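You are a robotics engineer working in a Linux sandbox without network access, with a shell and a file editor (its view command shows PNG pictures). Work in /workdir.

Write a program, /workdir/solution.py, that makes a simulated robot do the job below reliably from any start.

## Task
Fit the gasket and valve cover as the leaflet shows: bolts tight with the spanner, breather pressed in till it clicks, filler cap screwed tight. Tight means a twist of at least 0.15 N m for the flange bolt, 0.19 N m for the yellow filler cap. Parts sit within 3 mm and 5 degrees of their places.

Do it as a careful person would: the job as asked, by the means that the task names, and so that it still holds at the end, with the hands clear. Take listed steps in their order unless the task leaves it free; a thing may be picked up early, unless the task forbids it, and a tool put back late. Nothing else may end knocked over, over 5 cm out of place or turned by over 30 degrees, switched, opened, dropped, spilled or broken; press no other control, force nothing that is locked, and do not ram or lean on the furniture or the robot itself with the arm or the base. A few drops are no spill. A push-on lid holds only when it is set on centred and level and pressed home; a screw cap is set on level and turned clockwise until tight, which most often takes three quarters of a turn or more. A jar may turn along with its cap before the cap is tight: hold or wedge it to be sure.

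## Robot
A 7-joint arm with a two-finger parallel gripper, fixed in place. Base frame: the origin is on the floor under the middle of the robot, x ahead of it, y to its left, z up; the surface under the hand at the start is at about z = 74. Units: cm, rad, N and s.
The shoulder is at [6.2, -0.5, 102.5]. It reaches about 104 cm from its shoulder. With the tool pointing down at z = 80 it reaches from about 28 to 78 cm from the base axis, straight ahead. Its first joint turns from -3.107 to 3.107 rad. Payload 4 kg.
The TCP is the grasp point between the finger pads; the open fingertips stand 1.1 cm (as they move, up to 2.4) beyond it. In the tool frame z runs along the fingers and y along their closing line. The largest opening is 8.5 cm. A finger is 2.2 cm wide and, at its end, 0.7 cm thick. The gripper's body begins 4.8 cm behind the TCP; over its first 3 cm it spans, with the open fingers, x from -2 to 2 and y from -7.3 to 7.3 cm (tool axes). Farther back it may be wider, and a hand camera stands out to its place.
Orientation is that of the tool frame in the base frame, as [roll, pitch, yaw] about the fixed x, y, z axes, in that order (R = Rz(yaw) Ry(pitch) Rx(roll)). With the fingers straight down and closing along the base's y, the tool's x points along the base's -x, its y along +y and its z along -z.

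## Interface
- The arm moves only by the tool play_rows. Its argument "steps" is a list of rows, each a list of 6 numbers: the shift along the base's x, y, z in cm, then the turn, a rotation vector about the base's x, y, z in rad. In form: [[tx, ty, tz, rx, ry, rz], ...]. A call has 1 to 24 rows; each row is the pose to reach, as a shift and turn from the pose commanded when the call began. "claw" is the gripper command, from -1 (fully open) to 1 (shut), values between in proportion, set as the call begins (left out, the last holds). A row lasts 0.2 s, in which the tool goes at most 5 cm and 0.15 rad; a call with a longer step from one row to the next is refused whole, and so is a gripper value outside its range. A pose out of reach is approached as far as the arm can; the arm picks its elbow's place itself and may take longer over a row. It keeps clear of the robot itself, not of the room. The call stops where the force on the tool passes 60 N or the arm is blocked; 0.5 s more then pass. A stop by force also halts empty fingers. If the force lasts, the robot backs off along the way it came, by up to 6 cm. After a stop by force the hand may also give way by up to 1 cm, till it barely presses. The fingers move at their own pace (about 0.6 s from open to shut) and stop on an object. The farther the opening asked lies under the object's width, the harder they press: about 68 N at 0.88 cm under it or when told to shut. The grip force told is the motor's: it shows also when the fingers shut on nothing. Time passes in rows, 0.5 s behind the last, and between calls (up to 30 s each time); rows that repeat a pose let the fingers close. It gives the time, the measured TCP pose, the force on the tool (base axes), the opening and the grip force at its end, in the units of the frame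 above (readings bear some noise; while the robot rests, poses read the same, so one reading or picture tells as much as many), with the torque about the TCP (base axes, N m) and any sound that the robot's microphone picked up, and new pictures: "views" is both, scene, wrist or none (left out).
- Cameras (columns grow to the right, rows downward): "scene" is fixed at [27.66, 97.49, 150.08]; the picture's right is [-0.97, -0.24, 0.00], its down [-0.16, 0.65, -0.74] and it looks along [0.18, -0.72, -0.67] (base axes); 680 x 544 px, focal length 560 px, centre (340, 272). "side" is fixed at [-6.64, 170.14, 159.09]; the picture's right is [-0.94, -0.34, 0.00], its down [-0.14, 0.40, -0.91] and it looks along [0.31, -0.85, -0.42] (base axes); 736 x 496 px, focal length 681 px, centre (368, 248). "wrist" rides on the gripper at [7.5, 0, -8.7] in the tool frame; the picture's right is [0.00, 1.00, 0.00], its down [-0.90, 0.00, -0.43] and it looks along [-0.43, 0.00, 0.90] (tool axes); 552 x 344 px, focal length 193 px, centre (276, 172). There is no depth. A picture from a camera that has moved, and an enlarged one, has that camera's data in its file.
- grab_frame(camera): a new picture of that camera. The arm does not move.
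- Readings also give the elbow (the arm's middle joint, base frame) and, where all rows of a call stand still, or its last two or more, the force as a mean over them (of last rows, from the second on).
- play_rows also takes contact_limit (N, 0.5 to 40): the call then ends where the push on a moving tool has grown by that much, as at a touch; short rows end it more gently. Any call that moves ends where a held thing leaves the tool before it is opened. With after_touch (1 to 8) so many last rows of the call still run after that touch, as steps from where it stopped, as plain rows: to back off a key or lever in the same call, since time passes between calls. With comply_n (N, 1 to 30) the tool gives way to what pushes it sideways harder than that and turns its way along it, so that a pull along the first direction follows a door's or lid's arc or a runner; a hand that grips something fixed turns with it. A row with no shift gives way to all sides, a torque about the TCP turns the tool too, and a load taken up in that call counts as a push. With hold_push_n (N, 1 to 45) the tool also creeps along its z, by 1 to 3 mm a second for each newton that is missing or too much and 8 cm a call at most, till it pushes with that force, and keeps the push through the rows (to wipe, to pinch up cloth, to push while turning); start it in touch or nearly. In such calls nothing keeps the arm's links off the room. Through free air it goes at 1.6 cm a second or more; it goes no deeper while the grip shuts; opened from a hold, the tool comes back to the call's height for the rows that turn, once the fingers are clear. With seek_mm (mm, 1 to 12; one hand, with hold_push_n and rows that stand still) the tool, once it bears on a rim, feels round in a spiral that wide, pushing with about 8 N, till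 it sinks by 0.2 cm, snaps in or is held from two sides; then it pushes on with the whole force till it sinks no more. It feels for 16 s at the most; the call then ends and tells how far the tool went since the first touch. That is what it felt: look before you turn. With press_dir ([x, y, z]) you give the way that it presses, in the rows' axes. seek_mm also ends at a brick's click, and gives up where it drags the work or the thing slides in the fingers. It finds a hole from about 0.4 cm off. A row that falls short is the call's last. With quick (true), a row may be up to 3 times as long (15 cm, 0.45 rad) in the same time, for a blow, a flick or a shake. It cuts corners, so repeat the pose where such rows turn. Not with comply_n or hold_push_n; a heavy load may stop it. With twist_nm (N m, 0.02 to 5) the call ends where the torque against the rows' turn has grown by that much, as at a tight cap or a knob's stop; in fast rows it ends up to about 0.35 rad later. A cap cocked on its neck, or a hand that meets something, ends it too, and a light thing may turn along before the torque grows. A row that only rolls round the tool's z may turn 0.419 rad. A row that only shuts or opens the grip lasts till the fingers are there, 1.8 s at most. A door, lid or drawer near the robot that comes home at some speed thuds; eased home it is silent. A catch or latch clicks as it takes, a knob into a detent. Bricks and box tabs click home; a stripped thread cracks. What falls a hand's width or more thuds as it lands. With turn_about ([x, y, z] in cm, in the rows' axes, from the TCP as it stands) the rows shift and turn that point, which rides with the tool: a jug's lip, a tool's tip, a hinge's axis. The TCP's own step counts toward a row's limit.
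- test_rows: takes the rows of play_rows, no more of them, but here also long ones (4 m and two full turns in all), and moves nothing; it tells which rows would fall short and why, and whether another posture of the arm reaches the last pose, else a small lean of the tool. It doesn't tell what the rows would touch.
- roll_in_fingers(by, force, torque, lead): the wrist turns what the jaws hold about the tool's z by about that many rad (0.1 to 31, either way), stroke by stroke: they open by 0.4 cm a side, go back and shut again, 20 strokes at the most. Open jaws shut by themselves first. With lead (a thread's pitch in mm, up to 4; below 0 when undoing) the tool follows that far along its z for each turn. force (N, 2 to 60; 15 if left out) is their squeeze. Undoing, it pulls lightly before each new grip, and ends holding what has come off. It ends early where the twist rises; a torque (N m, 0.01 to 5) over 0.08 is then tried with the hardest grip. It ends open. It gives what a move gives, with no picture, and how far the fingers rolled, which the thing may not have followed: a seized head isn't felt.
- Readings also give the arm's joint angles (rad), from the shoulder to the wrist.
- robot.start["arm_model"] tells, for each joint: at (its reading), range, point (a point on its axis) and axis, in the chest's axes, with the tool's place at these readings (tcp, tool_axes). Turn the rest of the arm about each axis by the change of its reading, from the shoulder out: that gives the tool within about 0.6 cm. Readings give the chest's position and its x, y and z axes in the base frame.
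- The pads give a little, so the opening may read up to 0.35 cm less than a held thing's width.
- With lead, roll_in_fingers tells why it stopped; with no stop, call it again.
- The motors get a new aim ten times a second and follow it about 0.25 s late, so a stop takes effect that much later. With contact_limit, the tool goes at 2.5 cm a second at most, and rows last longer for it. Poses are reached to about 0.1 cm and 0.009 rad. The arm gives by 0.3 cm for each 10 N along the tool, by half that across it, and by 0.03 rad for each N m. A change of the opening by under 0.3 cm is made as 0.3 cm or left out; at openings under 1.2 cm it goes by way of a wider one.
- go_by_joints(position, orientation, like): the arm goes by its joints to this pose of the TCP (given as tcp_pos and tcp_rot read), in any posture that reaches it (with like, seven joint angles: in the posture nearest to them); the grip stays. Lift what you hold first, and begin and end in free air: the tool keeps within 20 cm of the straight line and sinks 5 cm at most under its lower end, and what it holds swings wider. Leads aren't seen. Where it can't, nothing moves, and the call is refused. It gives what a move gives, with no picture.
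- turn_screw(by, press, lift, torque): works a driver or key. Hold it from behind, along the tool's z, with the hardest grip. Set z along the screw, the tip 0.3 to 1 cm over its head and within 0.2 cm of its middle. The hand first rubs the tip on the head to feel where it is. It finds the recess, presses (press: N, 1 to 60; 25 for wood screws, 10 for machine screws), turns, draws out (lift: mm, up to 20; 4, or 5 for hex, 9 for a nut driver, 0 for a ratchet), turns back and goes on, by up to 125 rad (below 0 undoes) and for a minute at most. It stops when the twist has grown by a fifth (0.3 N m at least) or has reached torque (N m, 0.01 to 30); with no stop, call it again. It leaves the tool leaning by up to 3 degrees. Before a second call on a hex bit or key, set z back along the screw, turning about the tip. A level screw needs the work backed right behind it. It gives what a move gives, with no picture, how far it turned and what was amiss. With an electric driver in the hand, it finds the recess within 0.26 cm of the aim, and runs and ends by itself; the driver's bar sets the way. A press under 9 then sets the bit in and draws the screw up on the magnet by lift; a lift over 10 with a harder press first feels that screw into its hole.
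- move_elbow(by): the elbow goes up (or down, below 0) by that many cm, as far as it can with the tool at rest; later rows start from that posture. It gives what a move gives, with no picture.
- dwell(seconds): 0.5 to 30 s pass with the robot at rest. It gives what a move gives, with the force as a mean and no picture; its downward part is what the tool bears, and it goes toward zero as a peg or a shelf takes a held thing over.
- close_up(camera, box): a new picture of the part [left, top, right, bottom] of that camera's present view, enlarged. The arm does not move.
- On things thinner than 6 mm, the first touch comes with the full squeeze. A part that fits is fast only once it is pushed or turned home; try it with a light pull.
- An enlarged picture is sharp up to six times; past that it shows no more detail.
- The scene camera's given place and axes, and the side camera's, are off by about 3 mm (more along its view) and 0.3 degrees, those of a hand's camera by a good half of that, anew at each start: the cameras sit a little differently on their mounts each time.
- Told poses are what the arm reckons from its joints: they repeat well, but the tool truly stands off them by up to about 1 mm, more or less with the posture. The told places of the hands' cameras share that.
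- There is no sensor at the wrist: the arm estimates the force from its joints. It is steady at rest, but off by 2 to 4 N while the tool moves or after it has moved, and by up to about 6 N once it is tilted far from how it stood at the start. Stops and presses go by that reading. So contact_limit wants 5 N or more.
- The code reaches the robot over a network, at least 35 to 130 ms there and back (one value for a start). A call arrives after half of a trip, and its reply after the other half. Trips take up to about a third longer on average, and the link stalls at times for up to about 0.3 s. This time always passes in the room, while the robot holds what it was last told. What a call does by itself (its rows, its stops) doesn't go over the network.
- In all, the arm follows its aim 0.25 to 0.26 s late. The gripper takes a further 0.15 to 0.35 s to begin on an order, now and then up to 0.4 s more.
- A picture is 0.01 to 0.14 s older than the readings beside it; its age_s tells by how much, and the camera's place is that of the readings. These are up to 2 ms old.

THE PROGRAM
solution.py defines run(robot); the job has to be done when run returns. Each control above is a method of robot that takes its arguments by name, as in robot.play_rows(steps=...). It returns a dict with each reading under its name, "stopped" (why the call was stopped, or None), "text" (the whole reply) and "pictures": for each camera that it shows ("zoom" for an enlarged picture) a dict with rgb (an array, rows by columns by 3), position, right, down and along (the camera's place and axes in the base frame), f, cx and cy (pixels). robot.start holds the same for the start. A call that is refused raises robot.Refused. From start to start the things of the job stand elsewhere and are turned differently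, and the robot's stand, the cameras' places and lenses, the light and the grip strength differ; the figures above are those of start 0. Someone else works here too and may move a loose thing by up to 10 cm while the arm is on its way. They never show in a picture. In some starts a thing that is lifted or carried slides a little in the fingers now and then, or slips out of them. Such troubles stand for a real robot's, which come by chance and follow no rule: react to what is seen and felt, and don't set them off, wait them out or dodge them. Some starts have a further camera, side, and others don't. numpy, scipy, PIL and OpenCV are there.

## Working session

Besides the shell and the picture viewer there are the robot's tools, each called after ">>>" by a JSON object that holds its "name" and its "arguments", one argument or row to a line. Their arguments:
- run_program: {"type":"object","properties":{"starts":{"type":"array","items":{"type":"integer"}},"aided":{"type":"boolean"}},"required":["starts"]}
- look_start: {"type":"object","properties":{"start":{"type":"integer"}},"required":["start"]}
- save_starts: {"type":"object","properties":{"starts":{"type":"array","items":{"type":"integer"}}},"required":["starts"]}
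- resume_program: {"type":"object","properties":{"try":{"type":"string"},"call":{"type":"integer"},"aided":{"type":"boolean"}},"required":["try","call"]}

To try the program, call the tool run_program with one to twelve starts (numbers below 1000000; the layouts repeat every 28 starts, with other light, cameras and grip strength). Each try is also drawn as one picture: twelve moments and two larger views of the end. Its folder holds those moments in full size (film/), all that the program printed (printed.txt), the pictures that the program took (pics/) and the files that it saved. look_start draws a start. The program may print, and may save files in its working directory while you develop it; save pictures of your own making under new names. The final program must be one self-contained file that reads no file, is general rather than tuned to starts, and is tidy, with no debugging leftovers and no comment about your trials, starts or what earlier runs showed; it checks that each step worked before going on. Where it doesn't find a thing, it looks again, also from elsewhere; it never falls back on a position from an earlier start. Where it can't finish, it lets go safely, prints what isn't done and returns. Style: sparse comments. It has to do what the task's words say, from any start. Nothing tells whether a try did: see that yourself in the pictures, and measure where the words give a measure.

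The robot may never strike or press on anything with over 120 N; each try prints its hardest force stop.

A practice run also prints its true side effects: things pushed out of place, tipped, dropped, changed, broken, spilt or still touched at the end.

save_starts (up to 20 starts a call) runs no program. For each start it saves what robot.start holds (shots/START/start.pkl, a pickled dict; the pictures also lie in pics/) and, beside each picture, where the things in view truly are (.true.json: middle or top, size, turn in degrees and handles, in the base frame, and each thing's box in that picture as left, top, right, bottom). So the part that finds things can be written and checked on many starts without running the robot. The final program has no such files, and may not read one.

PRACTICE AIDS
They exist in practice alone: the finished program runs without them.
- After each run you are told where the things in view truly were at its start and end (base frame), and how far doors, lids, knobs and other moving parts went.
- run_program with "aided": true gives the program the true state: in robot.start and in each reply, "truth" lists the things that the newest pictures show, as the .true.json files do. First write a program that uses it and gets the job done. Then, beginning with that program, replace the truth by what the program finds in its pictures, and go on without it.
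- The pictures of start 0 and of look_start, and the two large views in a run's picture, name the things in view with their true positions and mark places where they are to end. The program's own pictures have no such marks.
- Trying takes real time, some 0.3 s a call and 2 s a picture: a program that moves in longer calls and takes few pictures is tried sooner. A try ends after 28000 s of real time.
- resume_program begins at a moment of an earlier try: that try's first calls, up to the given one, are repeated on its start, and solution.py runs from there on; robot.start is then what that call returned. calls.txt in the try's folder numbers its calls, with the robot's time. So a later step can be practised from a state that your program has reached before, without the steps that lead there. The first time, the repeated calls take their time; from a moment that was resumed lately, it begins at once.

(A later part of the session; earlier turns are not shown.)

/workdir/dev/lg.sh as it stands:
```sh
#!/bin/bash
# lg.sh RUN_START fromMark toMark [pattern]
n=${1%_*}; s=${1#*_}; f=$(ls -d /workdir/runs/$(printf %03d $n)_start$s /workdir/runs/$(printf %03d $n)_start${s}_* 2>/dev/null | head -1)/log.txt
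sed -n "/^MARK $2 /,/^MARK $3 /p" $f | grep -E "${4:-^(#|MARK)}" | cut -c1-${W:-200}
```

>>> {"name": "run_program", "arguments": {
  "starts": [56,57,58,63,64,66,68,70,72,74,77,79],
  "aided": true
}}

```text
start 56: the program ran to its end; ended at 2245 s after 1068 calls; force stops 0; side effects: vc breather on the floor; vc oil cap is still touched; picture: runs/029_start56/film.png
truly, at the start (base frame, cm): cork gasket middle [61.0, -15.5, 75.5], turned -90.0 degrees; small valve cover middle [69.2, 46.9, 76.7], turned -96.0 degrees; flange bolt middle [38.5, 38.8, 74.5], turned 159.0 degrees; flange bolt middle [53.8, 51.8, 74.5], turned -82.0 degrees; flange bolt middle [37.3, 21.7, 74.5], turned -129.0 degrees; flange bolt middle [52.2, 36.6, 74.5], turned 111.0 degrees; breather valve middle [43.6, 3.3, 75.0], turned -87.0 degrees; yellow filler cap middle [51.6, 61.7, 75.7], turned 63.0 degrees
truly, at the end (base frame, cm): cork gasket middle [61.9, 15.0, 82.0], turned -90.0 degrees; small valve cover middle [62.0, 14.9, 84.8], turned -90.0 degrees; flange bolt middle [74.9, 30.2, 74.5], turned -14.0 degrees; flange bolt middle [53.7, 51.8, 74.5], turned -146.0 degrees; flange bolt middle [46.0, 48.9, 74.5], turned -151.0 degrees; flange bolt middle [52.2, 36.6, 74.5], turned 111.0 degrees; breather valve middle [7.1, -24.1, 1.0], turned 128.0 degrees; yellow filler cap middle [81.2, 21.4, 79.7], turned -95.0 degrees; leaflet middle [91.1, 7.9, 87.3], turned -104.0 degrees
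{'spa': 7, 'bol': 6, 'fil': 2} 7 spanner was not gripped x2; 15 bolt cannot be reached x1; 17 breather was not found x2

start 57: the program ran to its end; ended at 2266 s after 1063 calls; force stops 0; side effects: vc bolt on the floor; vc breather on the floor; vc oil cap is still touched; picture: runs/029_start57/film.png
truly, at the start (base frame, cm): cork gasket middle [61.0, -10.5, 75.5], turned -90.0 degrees; small valve cover middle [58.2, 62.7, 76.7], turned 112.0 degrees; flange bolt middle [40.2, 59.4, 74.5], turned -169.0 degrees; flange bolt middle [48.3, 22.1, 74.5], turned -128.0 degrees; flange bolt middle [39.6, 4.6, 74.5], turned -102.0 degrees; flange bolt middle [51.8, 29.9, 74.9], turned -179.0 degrees; breather valve middle [45.5, 35.6, 74.9], turned -65.0 degrees; yellow filler cap middle [56.5, 41.7, 75.7], turned -95.0 degrees; combination spanner middle [44.5, -7.0, 75.8], turned -90.0 degrees
truly, at the end (base frame, cm): cork gasket middle [61.9, 20.0, 82.0], turned -90.0 degrees; small valve cover middle [61.9, 20.0, 84.8], turned -90.0 degrees; flange bolt middle [40.2, 59.4, 74.5], turned -169.0 degrees; flange bolt middle [48.3, 22.1, 74.5], turned -128.0 degrees; flange bolt middle [32.5, 42.8, 0.5], turned 172.0 degrees; flange bolt middle [51.8, 29.9, 74.9], turned -179.0 degrees; breather valve middle [53.7, 76.4, 1.0], turned 39.0 degrees; yellow filler cap middle [54.4, 40.3, 79.6], turned -87.0 degrees; combination spanner middle [54.1, 2.0, 75.0], turned -14.0 degrees; leaflet middle [88.0, 14.5, 87.3], turned -84.0 degrees
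{'fil': 2} 4 spanner was not found x2; 11 bolt was not found x2; 17 breather was not found x2

start 58: the program ran to its end; ended at 2396 s after 1156 calls; force stops 0; side effects: vc oil cap on the floor; vc breather on the floor; picture: runs/029_start58/film.png
truly, at the start (base frame, cm): cork gasket middle [66.0, -25.5, 75.5], turned -90.0 degrees; small valve cover middle [71.0, 34.9, 76.7], turned 72.0 degrees; flange bolt middle [47.6, 30.6, 74.5], turned 86.0 degrees; flange bolt middle [43.7, -7.1, 74.5], turned -90.0 degrees; flange bolt middle [54.9, 0.4, 74.5], turned -138.0 degrees; flange bolt middle [53.1, 18.1, 74.5], turned -165.0 degrees; breather valve middle [44.5, 22.6, 74.9], turned -76.0 degrees; yellow filler cap middle [49.7, 50.1, 75.7], turned 68.0 degrees
truly, at the end (base frame, cm): cork gasket middle [67.0, 5.0, 82.0], turned -90.0 degrees; small valve cover middle [67.0, 4.9, 84.8], turned -90.0 degrees; flange bolt middle [48.0, 29.4, 74.5], turned 108.0 degrees; flange bolt middle [60.1, 27.0, 74.5], turned 119.0 degrees; flange bolt middle [51.1, -36.0, 74.5], turned 88.0 degrees; flange bolt middle [74.5, -1.2, 75.3], turned -7.0 degrees; breather valve middle [42.1, 112.1, 1.0], turned -13.0 degrees; yellow filler cap middle [-65.9, 7.4, 1.7], turned 43.0 degrees; combination spanner middle [49.5, -22.1, 75.8], turned -89.0 degrees
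{'spa': 7, 'bol': 6, 'bre': 1} 10 spanner was not gripped x1; 12 bolt cannot be reached x1; 13 bolt cannot be brought to its place x1; 18 breather was not found x2; 19 filler cap was not found x2

start 63: the program ran to its end; ended at 2399 s after 1119 calls; force stops 0; side effects: vc bolt on the floor; vc breather on the floor; vc oil cap is still touched; picture: runs/029_start63/film.png
truly, at the start (base frame, cm): cork gasket middle [66.0, -15.5, 75.5], turned -90.0 degrees; small valve cover middle [68.2, 36.8, 76.7], turned -179.0 degrees; flange bolt middle [44.0, 39.5, 74.5], turned 162.0 degrees; flange bolt middle [44.0, 4.0, 74.5], turned -161.0 degrees; flange bolt middle [52.7, 1.0, 74.5], turned 130.0 degrees; flange bolt middle [56.2, 18.4, 74.5], turned 49.0 degrees; breather valve middle [49.5, 52.2, 74.9], turned -73.0 degrees; yellow filler cap middle [65.4, 51.1, 75.7], turned 41.0 degrees; combination spanner middle [49.5, -12.0, 75.8], turned -90.0 degrees
truly, at the end (base frame, cm): cork gasket middle [67.0, 14.9, 82.0], turned -90.0 degrees; small valve cover middle [67.0, 15.0, 84.8], turned -90.0 degrees; flange bolt middle [45.9, 40.1, 74.5], turned -144.0 degrees; flange bolt middle [33.5, -2.8, 0.5], turned 24.0 degrees; flange bolt middle [55.6, 15.0, 74.5], turned -173.0 degrees; flange bolt middle [56.0, 18.4, 74.5], turned 35.0 degrees; breather valve middle [75.3, 39.1, 1.0], turned 91.0 degrees; yellow filler cap middle [67.0, 23.3, 91.8], turned -55.0 degrees; combination spanner middle [59.1, 18.6, 80.2], turned 63.0 degrees; leaflet middle [96.2, 14.0, 87.3], turned -88.0 degrees
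{'spa': 3, 'bol': 2, 'bre': 1, 'fil': 2} 7 spanner cannot be reached x7; 13 bolt was not gripped x1; 13 bolt was not found x2; 18 breather was not found x2

start 64: the program did not end by itself; ended at 31096 s after 33345 calls; force stops 0; side effects: vc oil cap is still touched; picture: runs/029_start64/film.png
truly, at the start (base frame, cm): cork gasket middle [61.0, -20.5, 75.5], turned -90.0 degrees; small valve cover middle [66.9, 46.0, 76.7], turned -103.0 degrees; flange bolt middle [45.0, -3.9, 74.5], turned -117.0 degrees; flange bolt middle [58.7, -5.6, 74.5], turned 132.0 degrees; flange bolt middle [51.5, -1.0, 74.5], turned 143.0 degrees; flange bolt middle [48.7, 6.8, 74.5], turned 111.0 degrees; breather valve middle [47.3, 16.7, 74.9], turned 90.0 degrees; yellow filler cap middle [48.3, 23.9, 75.7], turned -4.0 degrees; combination spanner middle [44.5, -17.0, 75.8], turned -90.0 degrees
truly, at the end (base frame, cm): cork gasket middle [62.0, 10.0, 82.0], turned -90.0 degrees; small valve cover middle [62.0, 9.9, 84.8], turned -90.0 degrees; flange bolt middle [74.1, 14.6, 74.5], turned 133.0 degrees; flange bolt middle [58.7, -5.6, 74.5], turned 132.0 degrees; flange bolt middle [46.0, -34.1, 74.5], turned -124.0 degrees; flange bolt middle [48.7, 6.6, 74.5], turned -121.0 degrees; breather valve middle [9.3, 16.5, 5.5], turned 51.0 degrees; yellow filler cap middle [61.9, 18.0, 92.8], turned 180.0 degrees; leaflet middle [91.1, 1.9, 87.3], turned -74.0 degrees; combination spanner middle [47.7, -14.8, 75.0], turned -70.0 degrees

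start 66: the program ran to its end; ended at 7008 s after 3085 calls; force stops 0; side effects: vc breather on the floor; picture: runs/029_start66/film.png
truly, at the start (base frame, cm): cork gasket middle [66.0, -15.5, 75.5], turned -90.0 degrees; small valve cover middle [69.7, 50.2, 76.7], turned 105.0 degrees; flange bolt middle [69.4, 32.4, 74.5], turned 151.0 degrees; flange bolt middle [54.1, 18.4, 74.5], turned 93.0 degrees; flange bolt middle [54.4, 5.0, 74.5], turned -172.0 degrees; flange bolt middle [54.3, 32.4, 74.5], turned 78.0 degrees; breather valve middle [55.1, 24.9, 74.9], turned 123.0 degrees; yellow filler cap middle [52.3, 49.0, 75.7], turned 26.0 degrees; combination spanner middle [49.5, -12.0, 75.8], turned -90.0 degrees
truly, at the end (base frame, cm): cork gasket middle [67.0, 15.1, 82.0], turned -90.0 degrees; small valve cover middle [67.1, 14.9, 84.8], turned -90.0 degrees; flange bolt middle [69.3, 32.3, 74.5], turned -145.0 degrees; flange bolt middle [51.3, -29.1, 74.5], turned -121.0 degrees; flange bolt middle [54.4, 5.0, 74.5], turned -172.0 degrees; flange bolt middle [74.0, 23.4, 75.3], turned 11.0 degrees; breather valve middle [51.0, 13.2, 2.3], turned -149.0 degrees; yellow filler cap middle [53.0, 46.5, 75.7], turned 26.0 degrees
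{'bol': 6} 4 spanner cannot be taken as it is needed x7; 13 bolt cannot be reached x1; 17 breather was not found x2; 19 filler cap was not found x2

start 68: the program ran to its end; ended at 2773 s after 1281 calls; force stops 0; side effects: vc oil cap is still touched; picture: runs/029_start68/film.png
truly, at the start (base frame, cm): cork gasket middle [61.0, -15.5, 75.5], turned -90.0 degrees; small valve cover middle [62.6, 52.1, 76.7], turned -99.0 degrees; flange bolt middle [50.7, 13.1, 74.5], turned -162.0 degrees; flange bolt middle [52.0, 33.3, 74.5], turned -174.0 degrees; flange bolt middle [50.7, 4.8, 74.5], turned -19.0 degrees; flange bolt middle [49.3, -15.8, 74.5], turned -107.0 degrees; breather valve middle [39.5, 25.9, 74.9], turned 58.0 degrees; yellow filler cap middle [42.8, 54.8, 75.7], turned -13.0 degrees; combination spanner middle [44.5, -12.0, 75.8], turned -90.0 degrees
truly, at the end (base frame, cm): cork gasket middle [62.0, 15.0, 82.0], turned -90.0 degrees; small valve cover middle [62.0, 15.1, 84.8], turned -90.0 degrees; flange bolt middle [50.7, 13.2, 74.5], turned -161.0 degrees; flange bolt middle [52.0, 33.3, 74.5], turned -174.0 degrees; flange bolt middle [63.6, 8.9, 86.0], turned -69.0 degrees; flange bolt middle [49.1, -28.9, 74.5], turned -122.0 degrees; breather valve middle [58.0, -32.1, 74.9], turned 60.0 degrees; yellow filler cap middle [62.1, 23.2, 91.8], turned -170.0 degrees; leaflet middle [89.5, 13.1, 87.3], turned -74.0 degrees; combination spanner middle [52.4, -8.6, 74.5], turned 153.0 degrees
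{'spa': 3, 'bol': 6, 'bre': 2, 'fil': 2} 7 spanner cannot be reached x7; 13 bolt was not gripped x1; 16 bolt was not gripped x3

start 70: the program ran to its end; ended at 3047 s after 1437 calls; force stops 0; side effects: vc breather on the floor; picture: runs/029_start70/film.png
truly, at the start (base frame, cm): cork gasket middle [28.6, -57.6, 75.5], turned -135.0 degrees; small valve cover middle [74.0, -18.3, 76.7], turned -45.0 degrees; flange bolt middle [63.6, -23.4, 74.5], turned 61.0 degrees; flange bolt middle [37.9, -35.8, 74.9], turned 142.0 degrees; flange bolt middle [53.9, -12.2, 74.7], turned -1.0 degrees; flange bolt middle [36.8, -18.9, 74.5], turned -154.0 degrees; breather valve middle [43.9, -26.4, 74.9], turned -144.0 degrees; yellow filler cap middle [65.4, 4.6, 75.7], turned -63.0 degrees
truly, at the end (base frame, cm): cork gasket middle [50.9, -36.7, 82.0], turned -135.0 degrees; small valve cover middle [50.8, -36.8, 84.8], turned -135.0 degrees; flange bolt middle [61.6, -16.3, 74.5], turned -57.0 degrees; flange bolt middle [36.6, -37.8, 74.5], turned -55.0 degrees; flange bolt middle [53.9, -12.2, 74.7], turned -1.0 degrees; flange bolt middle [73.5, -10.4, 74.5], turned 128.0 degrees; breather valve middle [33.1, 4.4, 1.0], turned 161.0 degrees; yellow filler cap middle [118.4, -31.1, 76.3], turned 84.0 degrees; combination spanner middle [36.3, -41.4, 80.9], turned 1.0 degrees
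{'spa': 1, 'bol': 6, 'bre': 1, 'fil': 1} 5 spanner was not found x2; 15 bolt cannot be brought to its place x1; 18 breather was not found x2; 20 filler cap was not found x2

start 72: the program ran to its end; ended at 4199 s after 1859 calls; force stops 0; side effects: vc oil cap is still touched; picture: runs/029_start72/film.png
truly, at the start (base frame, cm): cork gasket middle [56.0, -25.5, 75.5], turned -90.0 degrees; small valve cover middle [60.2, 42.2, 76.7], turned -88.0 degrees; flange bolt middle [44.9, 24.7, 74.5], turned -122.0 degrees; flange bolt middle [37.4, 20.5, 74.5], turned 66.0 degrees; flange bolt middle [43.9, 17.6, 74.5], turned 121.0 degrees; flange bolt middle [46.8, -9.4, 74.5], turned -175.0 degrees; breather valve middle [53.2, 24.4, 74.9], turned -135.0 degrees; yellow filler cap middle [38.2, 34.0, 75.7], turned -163.0 degrees
truly, at the end (base frame, cm): cork gasket middle [56.9, 5.1, 82.0], turned -90.0 degrees; small valve cover middle [56.9, 4.9, 84.8], turned -90.0 degrees; flange bolt middle [56.3, 12.8, 85.2], turned 107.0 degrees; flange bolt middle [37.4, 20.5, 74.5], turned 66.0 degrees; flange bolt middle [43.9, 17.8, 74.5], turned 106.0 degrees; flange bolt middle [46.9, -9.4, 74.5], turned -176.0 degrees; breather valve middle [52.2, 15.7, 86.4], turned 166.0 degrees; yellow filler cap middle [46.1, -38.1, 80.3], turned -29.0 degrees; combination spanner middle [41.9, -16.5, 74.5], turned 98.0 degrees
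{'spa': 3, 'bol': 4, 'bre': 1, 'fil': 2} 7 spanner cannot be reached x7; 15 bolt was not found x2; 18 breather was not found x2

start 74: the program ran to its end; ended at 4135 s after 1715 calls; force stops 0; side effects: vc oil cap is still touched; picture: runs/029_start74/film.png
truly, at the start (base frame, cm): cork gasket middle [7.4, -78.8, 75.5], turned -135.0 degrees; small valve cover middle [63.0, -32.7, 76.7], turned -131.0 degrees; flange bolt middle [14.2, -39.7, 74.5], turned -131.0 degrees; flange bolt middle [24.2, -42.8, 74.5], turned 147.0 degrees; flange bolt middle [-0.9, -71.2, 74.5], turned 74.0 degrees; flange bolt middle [4.8, -52.8, 74.5], turned 116.0 degrees; breather valve middle [43.6, -49.1, 74.9], turned 114.0 degrees; yellow filler cap middle [40.4, -34.3, 75.7], turned 85.0 degrees
truly, at the end (base frame, cm): cork gasket middle [29.7, -58.0, 82.0], turned -135.0 degrees; small valve cover middle [29.7, -58.0, 84.8], turned -135.0 degrees; flange bolt middle [14.2, -39.7, 74.5], turned -131.0 degrees; flange bolt middle [24.2, -42.8, 74.5], turned 147.0 degrees; flange bolt middle [-0.9, -71.2, 74.5], turned 74.0 degrees; flange bolt middle [50.9, -31.1, 74.5], turned 85.0 degrees; breather valve middle [37.2, -62.0, 75.8], turned -62.0 degrees; yellow filler cap middle [52.2, -20.5, 80.4], turned 143.0 degrees; combination spanner middle [41.6, -56.6, 80.8], turned -176.0 degrees
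{'spa': 2, 'bol': 6, 'bre': 1, 'fil': 2} 6 spanner cannot be reached x7; 13 bolt cannot be brought to its place x1; 17 breather was not gripped x1; 17 breather is no longer where it was x1; 18 breather cannot be reached x7; 20 filler cap is no longer where it was x2; 20 filler cap was not found x1

start 77: the program ran to its end; ended at 3599 s after 1589 calls; force stops 0; side effects: vc oil cap on the floor; picture: runs/029_start77/film.png
truly, at the start (base frame, cm): cork gasket middle [57.6, 28.7, 75.5], turned -45.0 degrees; small valve cover middle [9.7, 79.3, 76.7], turned -37.0 degrees; flange bolt middle [32.8, 70.8, 74.5], turned 154.0 degrees; flange bolt middle [8.3, 59.3, 74.5], turned 144.0 degrees; flange bolt middle [37.8, 31.5, 74.5], turned -55.0 degrees; flange bolt middle [16.8, 52.5, 74.5], turned 131.0 degrees; breather valve middle [19.0, 59.7, 74.9], turned 113.0 degrees; yellow filler cap middle [1.0, 63.5, 75.7], turned 91.0 degrees; combination spanner middle [43.5, 19.4, 75.8], turned -45.0 degrees
truly, at the end (base frame, cm): cork gasket middle [36.8, 50.9, 82.0], turned -45.0 degrees; small valve cover middle [36.7, 50.9, 84.8], turned -45.0 degrees; flange bolt middle [32.8, 70.8, 74.5], turned 154.0 degrees; flange bolt middle [8.3, 59.3, 74.5], turned 144.0 degrees; flange bolt middle [56.8, 9.5, 74.5], turned -119.0 degrees; flange bolt middle [16.8, 52.5, 74.5], turned 131.0 degrees; breather valve middle [34.1, 55.0, 86.5], turned 144.0 degrees; yellow filler cap middle [35.8, 106.5, 1.7], turned 66.0 degrees; combination spanner middle [41.8, 56.9, 80.4], turned -7.0 degrees
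{'spa': 6, 'bol': 6, 'fil': 1} 10 spanner was not found x2; 14 bolt cannot be brought to its place x1; 17 breather was not found x2; 20 filler cap was not gripped x1; 20 filler cap was not found x2

start 79: the program ran to its end; ended at 2856 s after 1340 calls; force stops 0; side effects: vc breather on the floor; vc oil cap is still touched; picture: runs/029_start79/film.png
truly, at the start (base frame, cm): cork gasket middle [66.0, -20.5, 75.5], turned -90.0 degrees; small valve cover middle [70.9, 41.1, 76.7], turned 117.0 degrees; flange bolt middle [44.2, 5.1, 74.5], turned -174.0 degrees; flange bolt middle [51.1, -3.6, 74.5], turned -127.0 degrees; flange bolt middle [50.9, 40.4, 74.5], turned -168.0 degrees; flange bolt middle [54.7, -9.8, 74.5], turned -153.0 degrees; breather valve middle [54.3, 26.2, 74.9], turned 94.0 degrees; yellow filler cap middle [49.6, 48.2, 75.7], turned -175.0 degrees
truly, at the end (base frame, cm): cork gasket middle [67.0, 10.0, 82.0], turned -90.0 degrees; small valve cover middle [67.0, 10.0, 84.8], turned -90.0 degrees; flange bolt middle [50.9, -31.0, 74.5], turned 115.0 degrees; flange bolt middle [78.3, 12.6, 74.5], turned -149.0 degrees; flange bolt middle [65.5, 28.5, 74.5], turned -50.0 degrees; flange bolt middle [54.9, -9.8, 74.5], turned -89.0 degrees; breather valve middle [29.6, 187.5, 1.0], turned -61.0 degrees; yellow filler cap middle [47.3, 44.0, 79.8], turned 27.0 degrees
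{'spa': 7, 'bol': 6, 'bre': 2, 'fil': 2} 8 spanner cannot be taken as it is needed x2; 8 arm did not reach its pose x1; 12 bolt cannot be brought to its place x1; 12 bolt cannot be reached x1; 15 bolt cannot be brought to its place x1; 19 breather was not found x1
```

```bash
cd /workdir; grep -E '^# (TROUBLE|END)' runs/029_start64/log.txt | grep -v slipped | cut -c11-100 | uniq -c; grep ^MARK runs/029_start64/log.txt | tail -2; du -sh runs; df -h . | tail -1
```

```text
      7 drill spanner (spanner) the spanner cannot be reached
      1 drill bolt (spanner) the bolt cannot be taken as it is needed
      2 drill breather (spanner) the breather was not found
MARK 19r 1114 drill filler cap (spanner) cpu 357
MARK 20 1133 drill filler cap (spanner) cpu 368
9.4G	runs
/dev/vda        252G   12G   71G  14% /
```

```bash
cd /workdir && sed -i 's/            while not st\[.dropped.\]:/            for _ in range(6 * (not st["dropped"])):/' exp/drill.py && cat > dev/lp.sh <<'E'
#!/bin/bash
# lp.sh run from to kind(first|last) regex n
W=200 dev/lg.sh $1 $2 $3 "^PIC.*$5" | $4 -${6:-1} | cut -d' ' -f2 | tr '\n' ' '
E
chmod +x dev/lp.sh; A=""; for x in "57 4r 5" "63 7r 8" "66 4r 5" "68 7r 8" "70 5r 6" "72 7r 8" "74 6r 7" "77 10r 11" "79 8r 9"; do set -- $x; A="$A 29_$1 $(dev/lp.sh 29_$1 $2 $3 head search)"; done; m=$(grep -B400 -m1 'cannot be reached' runs/029_start64/log.txt | grep -E '^MARK [0-9]' | tail -1 | cut -d' ' -f2); echo $m; A="$A 29_64 $(dev/lp.sh 29_64 $m 99 head search)"; echo $A; python3 dev/pv.py $A -c 3 -k 0.95
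```

```text
5r
29_57 62 29_63 100 29_66 74 29_68 92 29_70 67 29_72 87 29_74 117 29_77 152 29_79 111 29_64 68
```

View /workdir/dev/v.png

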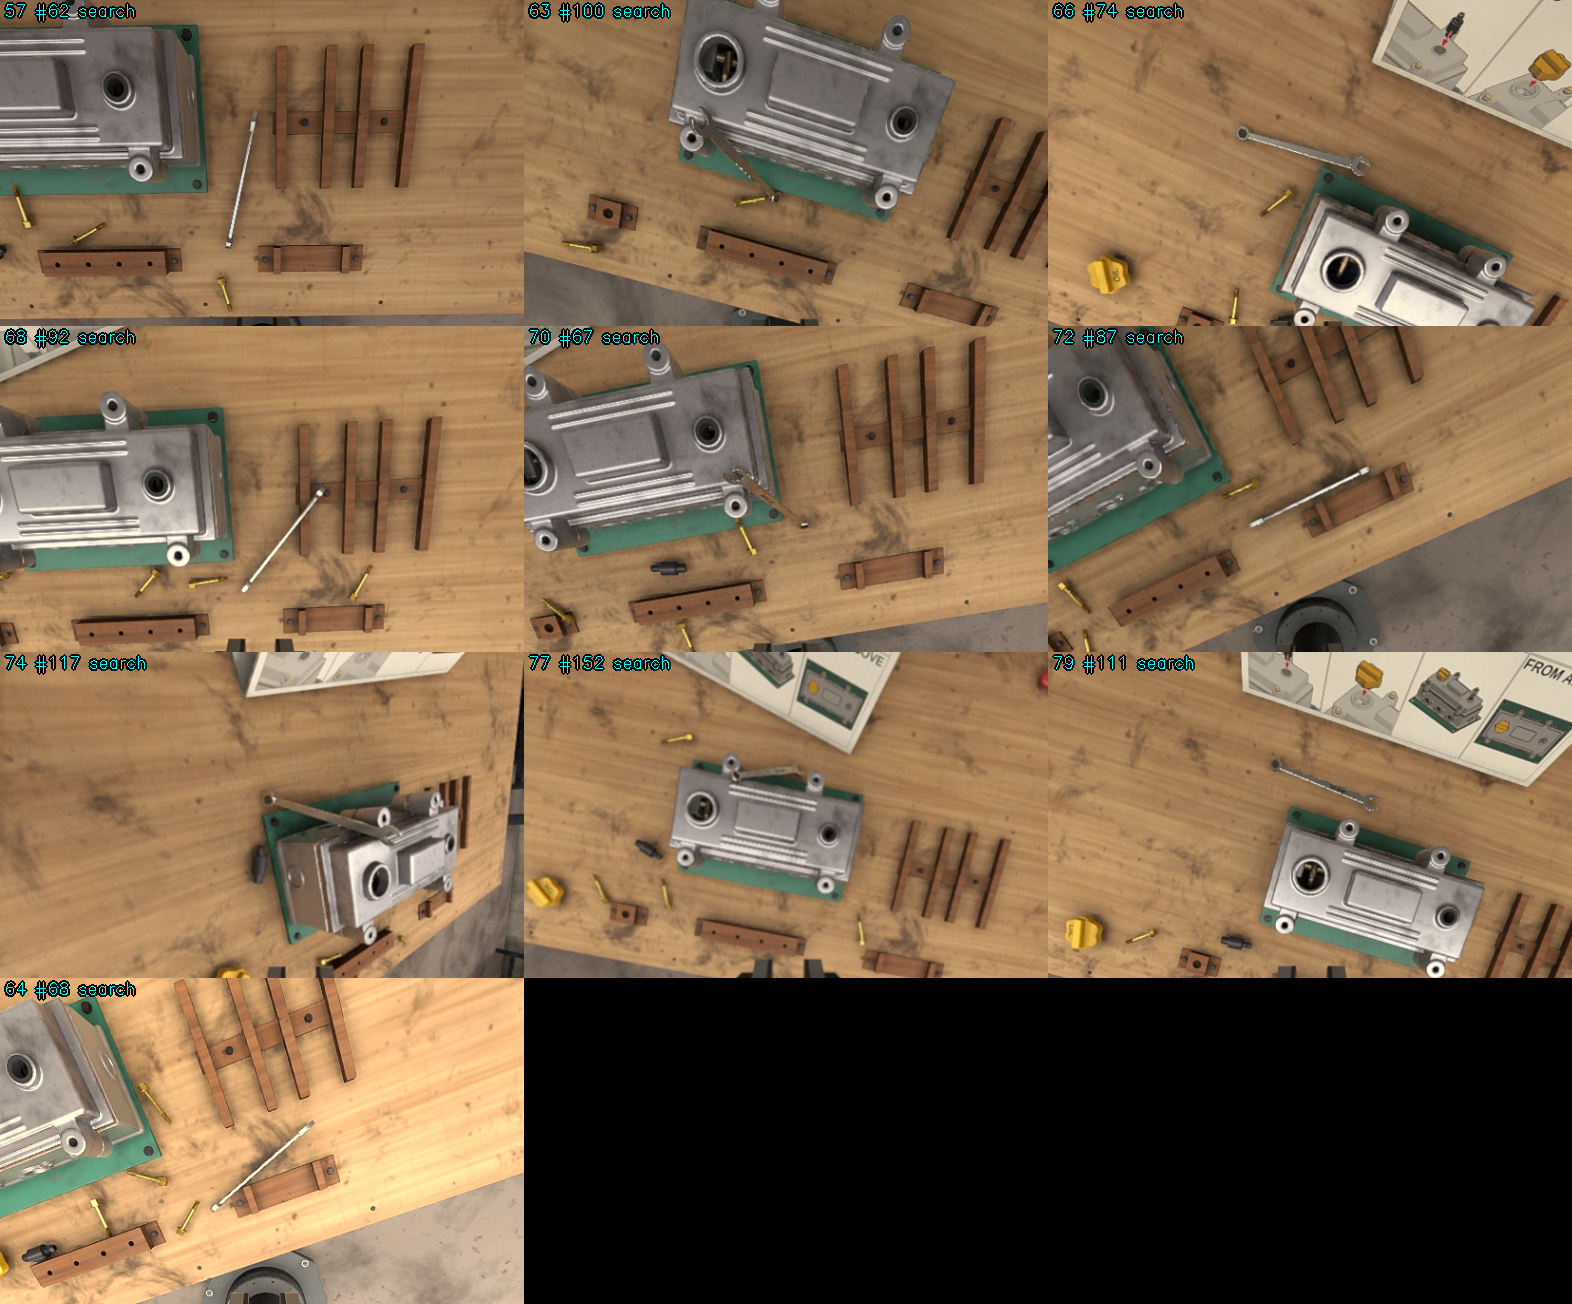

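```bash
cd /workdir && W=230 dev/lg.sh 29_66 4r 4rr '^(MARK|# (rest|TROUBLE|aside|grasp|rake|[0-9]))' | head -18; echo; W=130 dev/lg.sh 29_66 19 19r '^(MARK|PIC|# (search|measure|rest|TROUBLE|aside|grasp|rake|[0-9]))' | head -14; echo;  W=130 dev/lg.sh 29_74 20r 21 '^(MARK|# (rest|TROUBLE|aside|grasp|rake|[0-9]))' | head -12; W=150 dev/lg.sh 29_79 8r 9 '^(MARK|# (rest|TROUBLE|aside|rake))' | head -24
```

```text
MARK 4r 174 drill spanner (spanner) cpu 53
# rest 0.19 False spa(1,-1,-2;180)
# aside spanner 4 False [10.47, 9.46, 0.48]
MARK stuck 193 drill spanner (spanner) cpu 65
# rake spanner [4.33, -2.5, 0.0] [0.43, -0.0, -0.9]
# 202 398.1 play {'contact_limit': 6} [75.73, 38.9, 77.19] [2.925, -0.398, 0.515] F [-1.0, 0.5, -0.1] T [0.03, -0.27, -0.28] o 0.0 67.9 stopped in row 10: the force on the tool changed by as much as was asked 
# 203 403.5 play {'hold_push_n': 8, 'press_dir': [0, 0, -1], 'contact_limit': 25} [80.05, 36.61, 77.13] [2.925, -0.407, 0.517] F [-1.3, 0.9, 6.4] T [-0.04, -0.14, -0.12] o 0.0 74.3  
# rest 0.09 False spa(1,-1,-2;180)
# aside spanner 4 False [12.51, 6.91, 0.48]
MARK stuck 217 drill spanner (spanner) cpu 72
# rake spanner [1.29, -4.83, 0.0] [0.43, -0.0, -0.9]
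# 225 449.6 play {'contact_limit': 6} [79.7, 36.31, 76.91] [2.697, -0.045, 1.478] F [-0.4, -0.5, 1.5] T [0.05, -0.02, -0.12] o 0.0 67.4 stopped in row 9: the force on the tool changed by as much as was asked 
# 226 455.0 play {'hold_push_n': 8, 'press_dir': [0, 0, -1], 'contact_limit': 25} [81.16, 31.87, 76.85] [2.684, -0.056, 1.48] F [-0.1, 2.7, 8.4] T [0.05, -0.22, -0.14] o 0.0 67.5  
# rest 0.3 False spa(1,-1,-2;180)
# aside spanner 4 False [13.41, 2.17, 0.48]
MARK stuck 239 drill spanner (spanner) cpu 78
# rake spanner [1.29, -4.83, 0.0] [0.31, 0.31, -0.9]
# 245 492.6 play {'contact_limit': 6} [81.2, 31.61, 77.19] [2.859, -0.363, 1.47] F [0.1, 0.0, 0.3] T [0.13, -0.09, -0.19] o 0.0 67.6 stopped in row 9: the force on the tool changed by as much as was asked 

MARK 19 2037 drill filler cap (spanner) cpu 604
PIC 538 wrist ['pictures', 'measure', 'locate', 'locate']
# measure filler cap 1 1.0 0.0 fil(1,1,-5;0)
PIC 539 wrist ['pictures', 'measure', 'locate', 'locate']
# measure filler cap 2 0.52 0.0 fil(1,1,-2;0)
PIC 540 wrist ['pictures', 'measure', 'locate', 'locate']
# measure filler cap 3 0.48 0.37 fil(1,1,-2;0)
PIC 541 wrist ['search', 'locate', 'locate', 'take']
PIC 542 wrist ['search', 'locate', 'locate', 'take']
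PIC 543 wrist ['search', 'locate', 'locate', 'take']
# search filler cap 3 0.37 <[51.9, 49.46, 77.25] [154.6, 29.9, 13.5]> fil(0,1,0;0)
PIC 544 wrist ['pictures', 'measure', 'search', 'locate']
# measure filler cap 1 0.98 0.0 fil(1,1,-6;0)
PIC 545 wrist ['pictures', 'measure', 'search', 'locate']

MARK 20r 972 drill filler cap (spanner) cpu 289
# rest 4.9 False fil(-38,-208,138;0)
# aside filler cap 24 True [-15.41, 36.73, 3.34]
# grasp filler cap 228 6.21 6.2 <[-0.98, 0.0, 0.57] [68.9, 0.0, 166.3]> hover <[0.1, 0.02, -0.0] [-0.0, 0.0, -0.2]> 0.29
# TROUBLE drill filler cap (spanner) the filler cap is no longer where it was
MARK 20rr 988 drill filler cap (spanner) cpu 296
# rest 4.89 False fil(-38,-208,138;0)
# aside filler cap 24 True [-15.42, 36.74, 3.33]
# grasp filler cap 232 6.21 6.2 <[0.49, -0.85, 0.57] [-23.5, -40.7, -56.8]> hover <[-0.06, 0.07, -0.0] [-0.0, 0.0, 0.2]> 0.29
# TROUBLE drill filler cap (spanner) the filler cap is no longer where it was
MARK 20rrr 998 drill filler cap (spanner) cpu 301
# rest 4.87 False fil(-38,-208,138;0)
MARK 8r 350 drill spanner (spanner) cpu 110
# rest 0.06 False spa(-1,0,-2;0)
# aside spanner 4 False [12.53, 2.71, 0.48]
MARK stuck 367 drill spanner (spanner) cpu 123
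# rake spanner [2.5, -4.33, 0.0] [0.31, -0.31, -0.9]
# rest 0.08 False spa(0,0,-2;0)
# aside spanner 4 False [14.65, -1.56, 0.48]
MARK stuck 389 drill spanner (spanner) cpu 129
# rake spanner [-0.0, -5.0, 0.0] [0.14, -0.14, -0.98]
# rest 0.2 False spa(-1,1,-2;0)
# aside spanner 4 False [14.6, -6.64, 0.48]
MARK stuck 404 drill spanner (spanner) cpu 132
# rake spanner [-0.0, -5.0, 0.0] [0.14, -0.14, -0.98]
# rest 0.07 False spa(0,0,-2;0)
# aside spanner 4 False [14.52, -11.65, 0.48]
MARK stuck 418 drill spanner (spanner) cpu 134
# rake spanner [-0.0, -5.0, 0.0] [0.14, -0.14, -0.98]
# rest 0.06 False spa(0,1,-2;0)
# aside spanner 4 False [14.37, -16.61, 0.48]
MARK stuck 430 drill spanner (spanner) cpu 136
# rake spanner [-1.29, -4.83, 0.0] [0.14, -0.14, -0.98]
# TROUBLE drill spanner (spanner) the spanner cannot be taken as it is needed
MARK 8rr 441 drill spanner (spanner) cpu 137
# rest 0.17 False spa(0,1,-2;0)
```

```bash
cd /workdir && wc -l src/*.py && cat build.sh && ls runs | tail -20
```

```text
   114 src/a_base.py
   344 src/b_arm.py
   200 src/c_fit.py
   143 src/c_match.py
   200 src/d_parts.py
   127 src/e_see.py
   204 src/f_bench.py
   159 src/g_holds.py
   330 src/h_hand.py
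   483 src/i_job.py
   114 src/z_dev.py
  2418 total
#!/bin/bash
# build.sh exp.py [run_dir_prefix mark]
cd /workdir
cat $(ls src/[a-y]_*.py) src/z_dev.py $1 > solution.py
if [ -n "$2" ]; then d=$(ls -d runs/$2* | head -1); echo "STATE = $(cat $d/state_$3.txt)" >> solution.py; echo $d $(grep "MARK $3 " $d/log.txt); fi
python3 -c "exec(open('/workdir/solution.py').read())" && date
027_start41
027_start42
027_start44
027_start46
027_start49
027_start50
027_start9
028_start19
029_start56
029_start57
029_start58
029_start63
029_start64
029_start66
029_start68
029_start70
029_start72
029_start74
029_start77
029_start79
```

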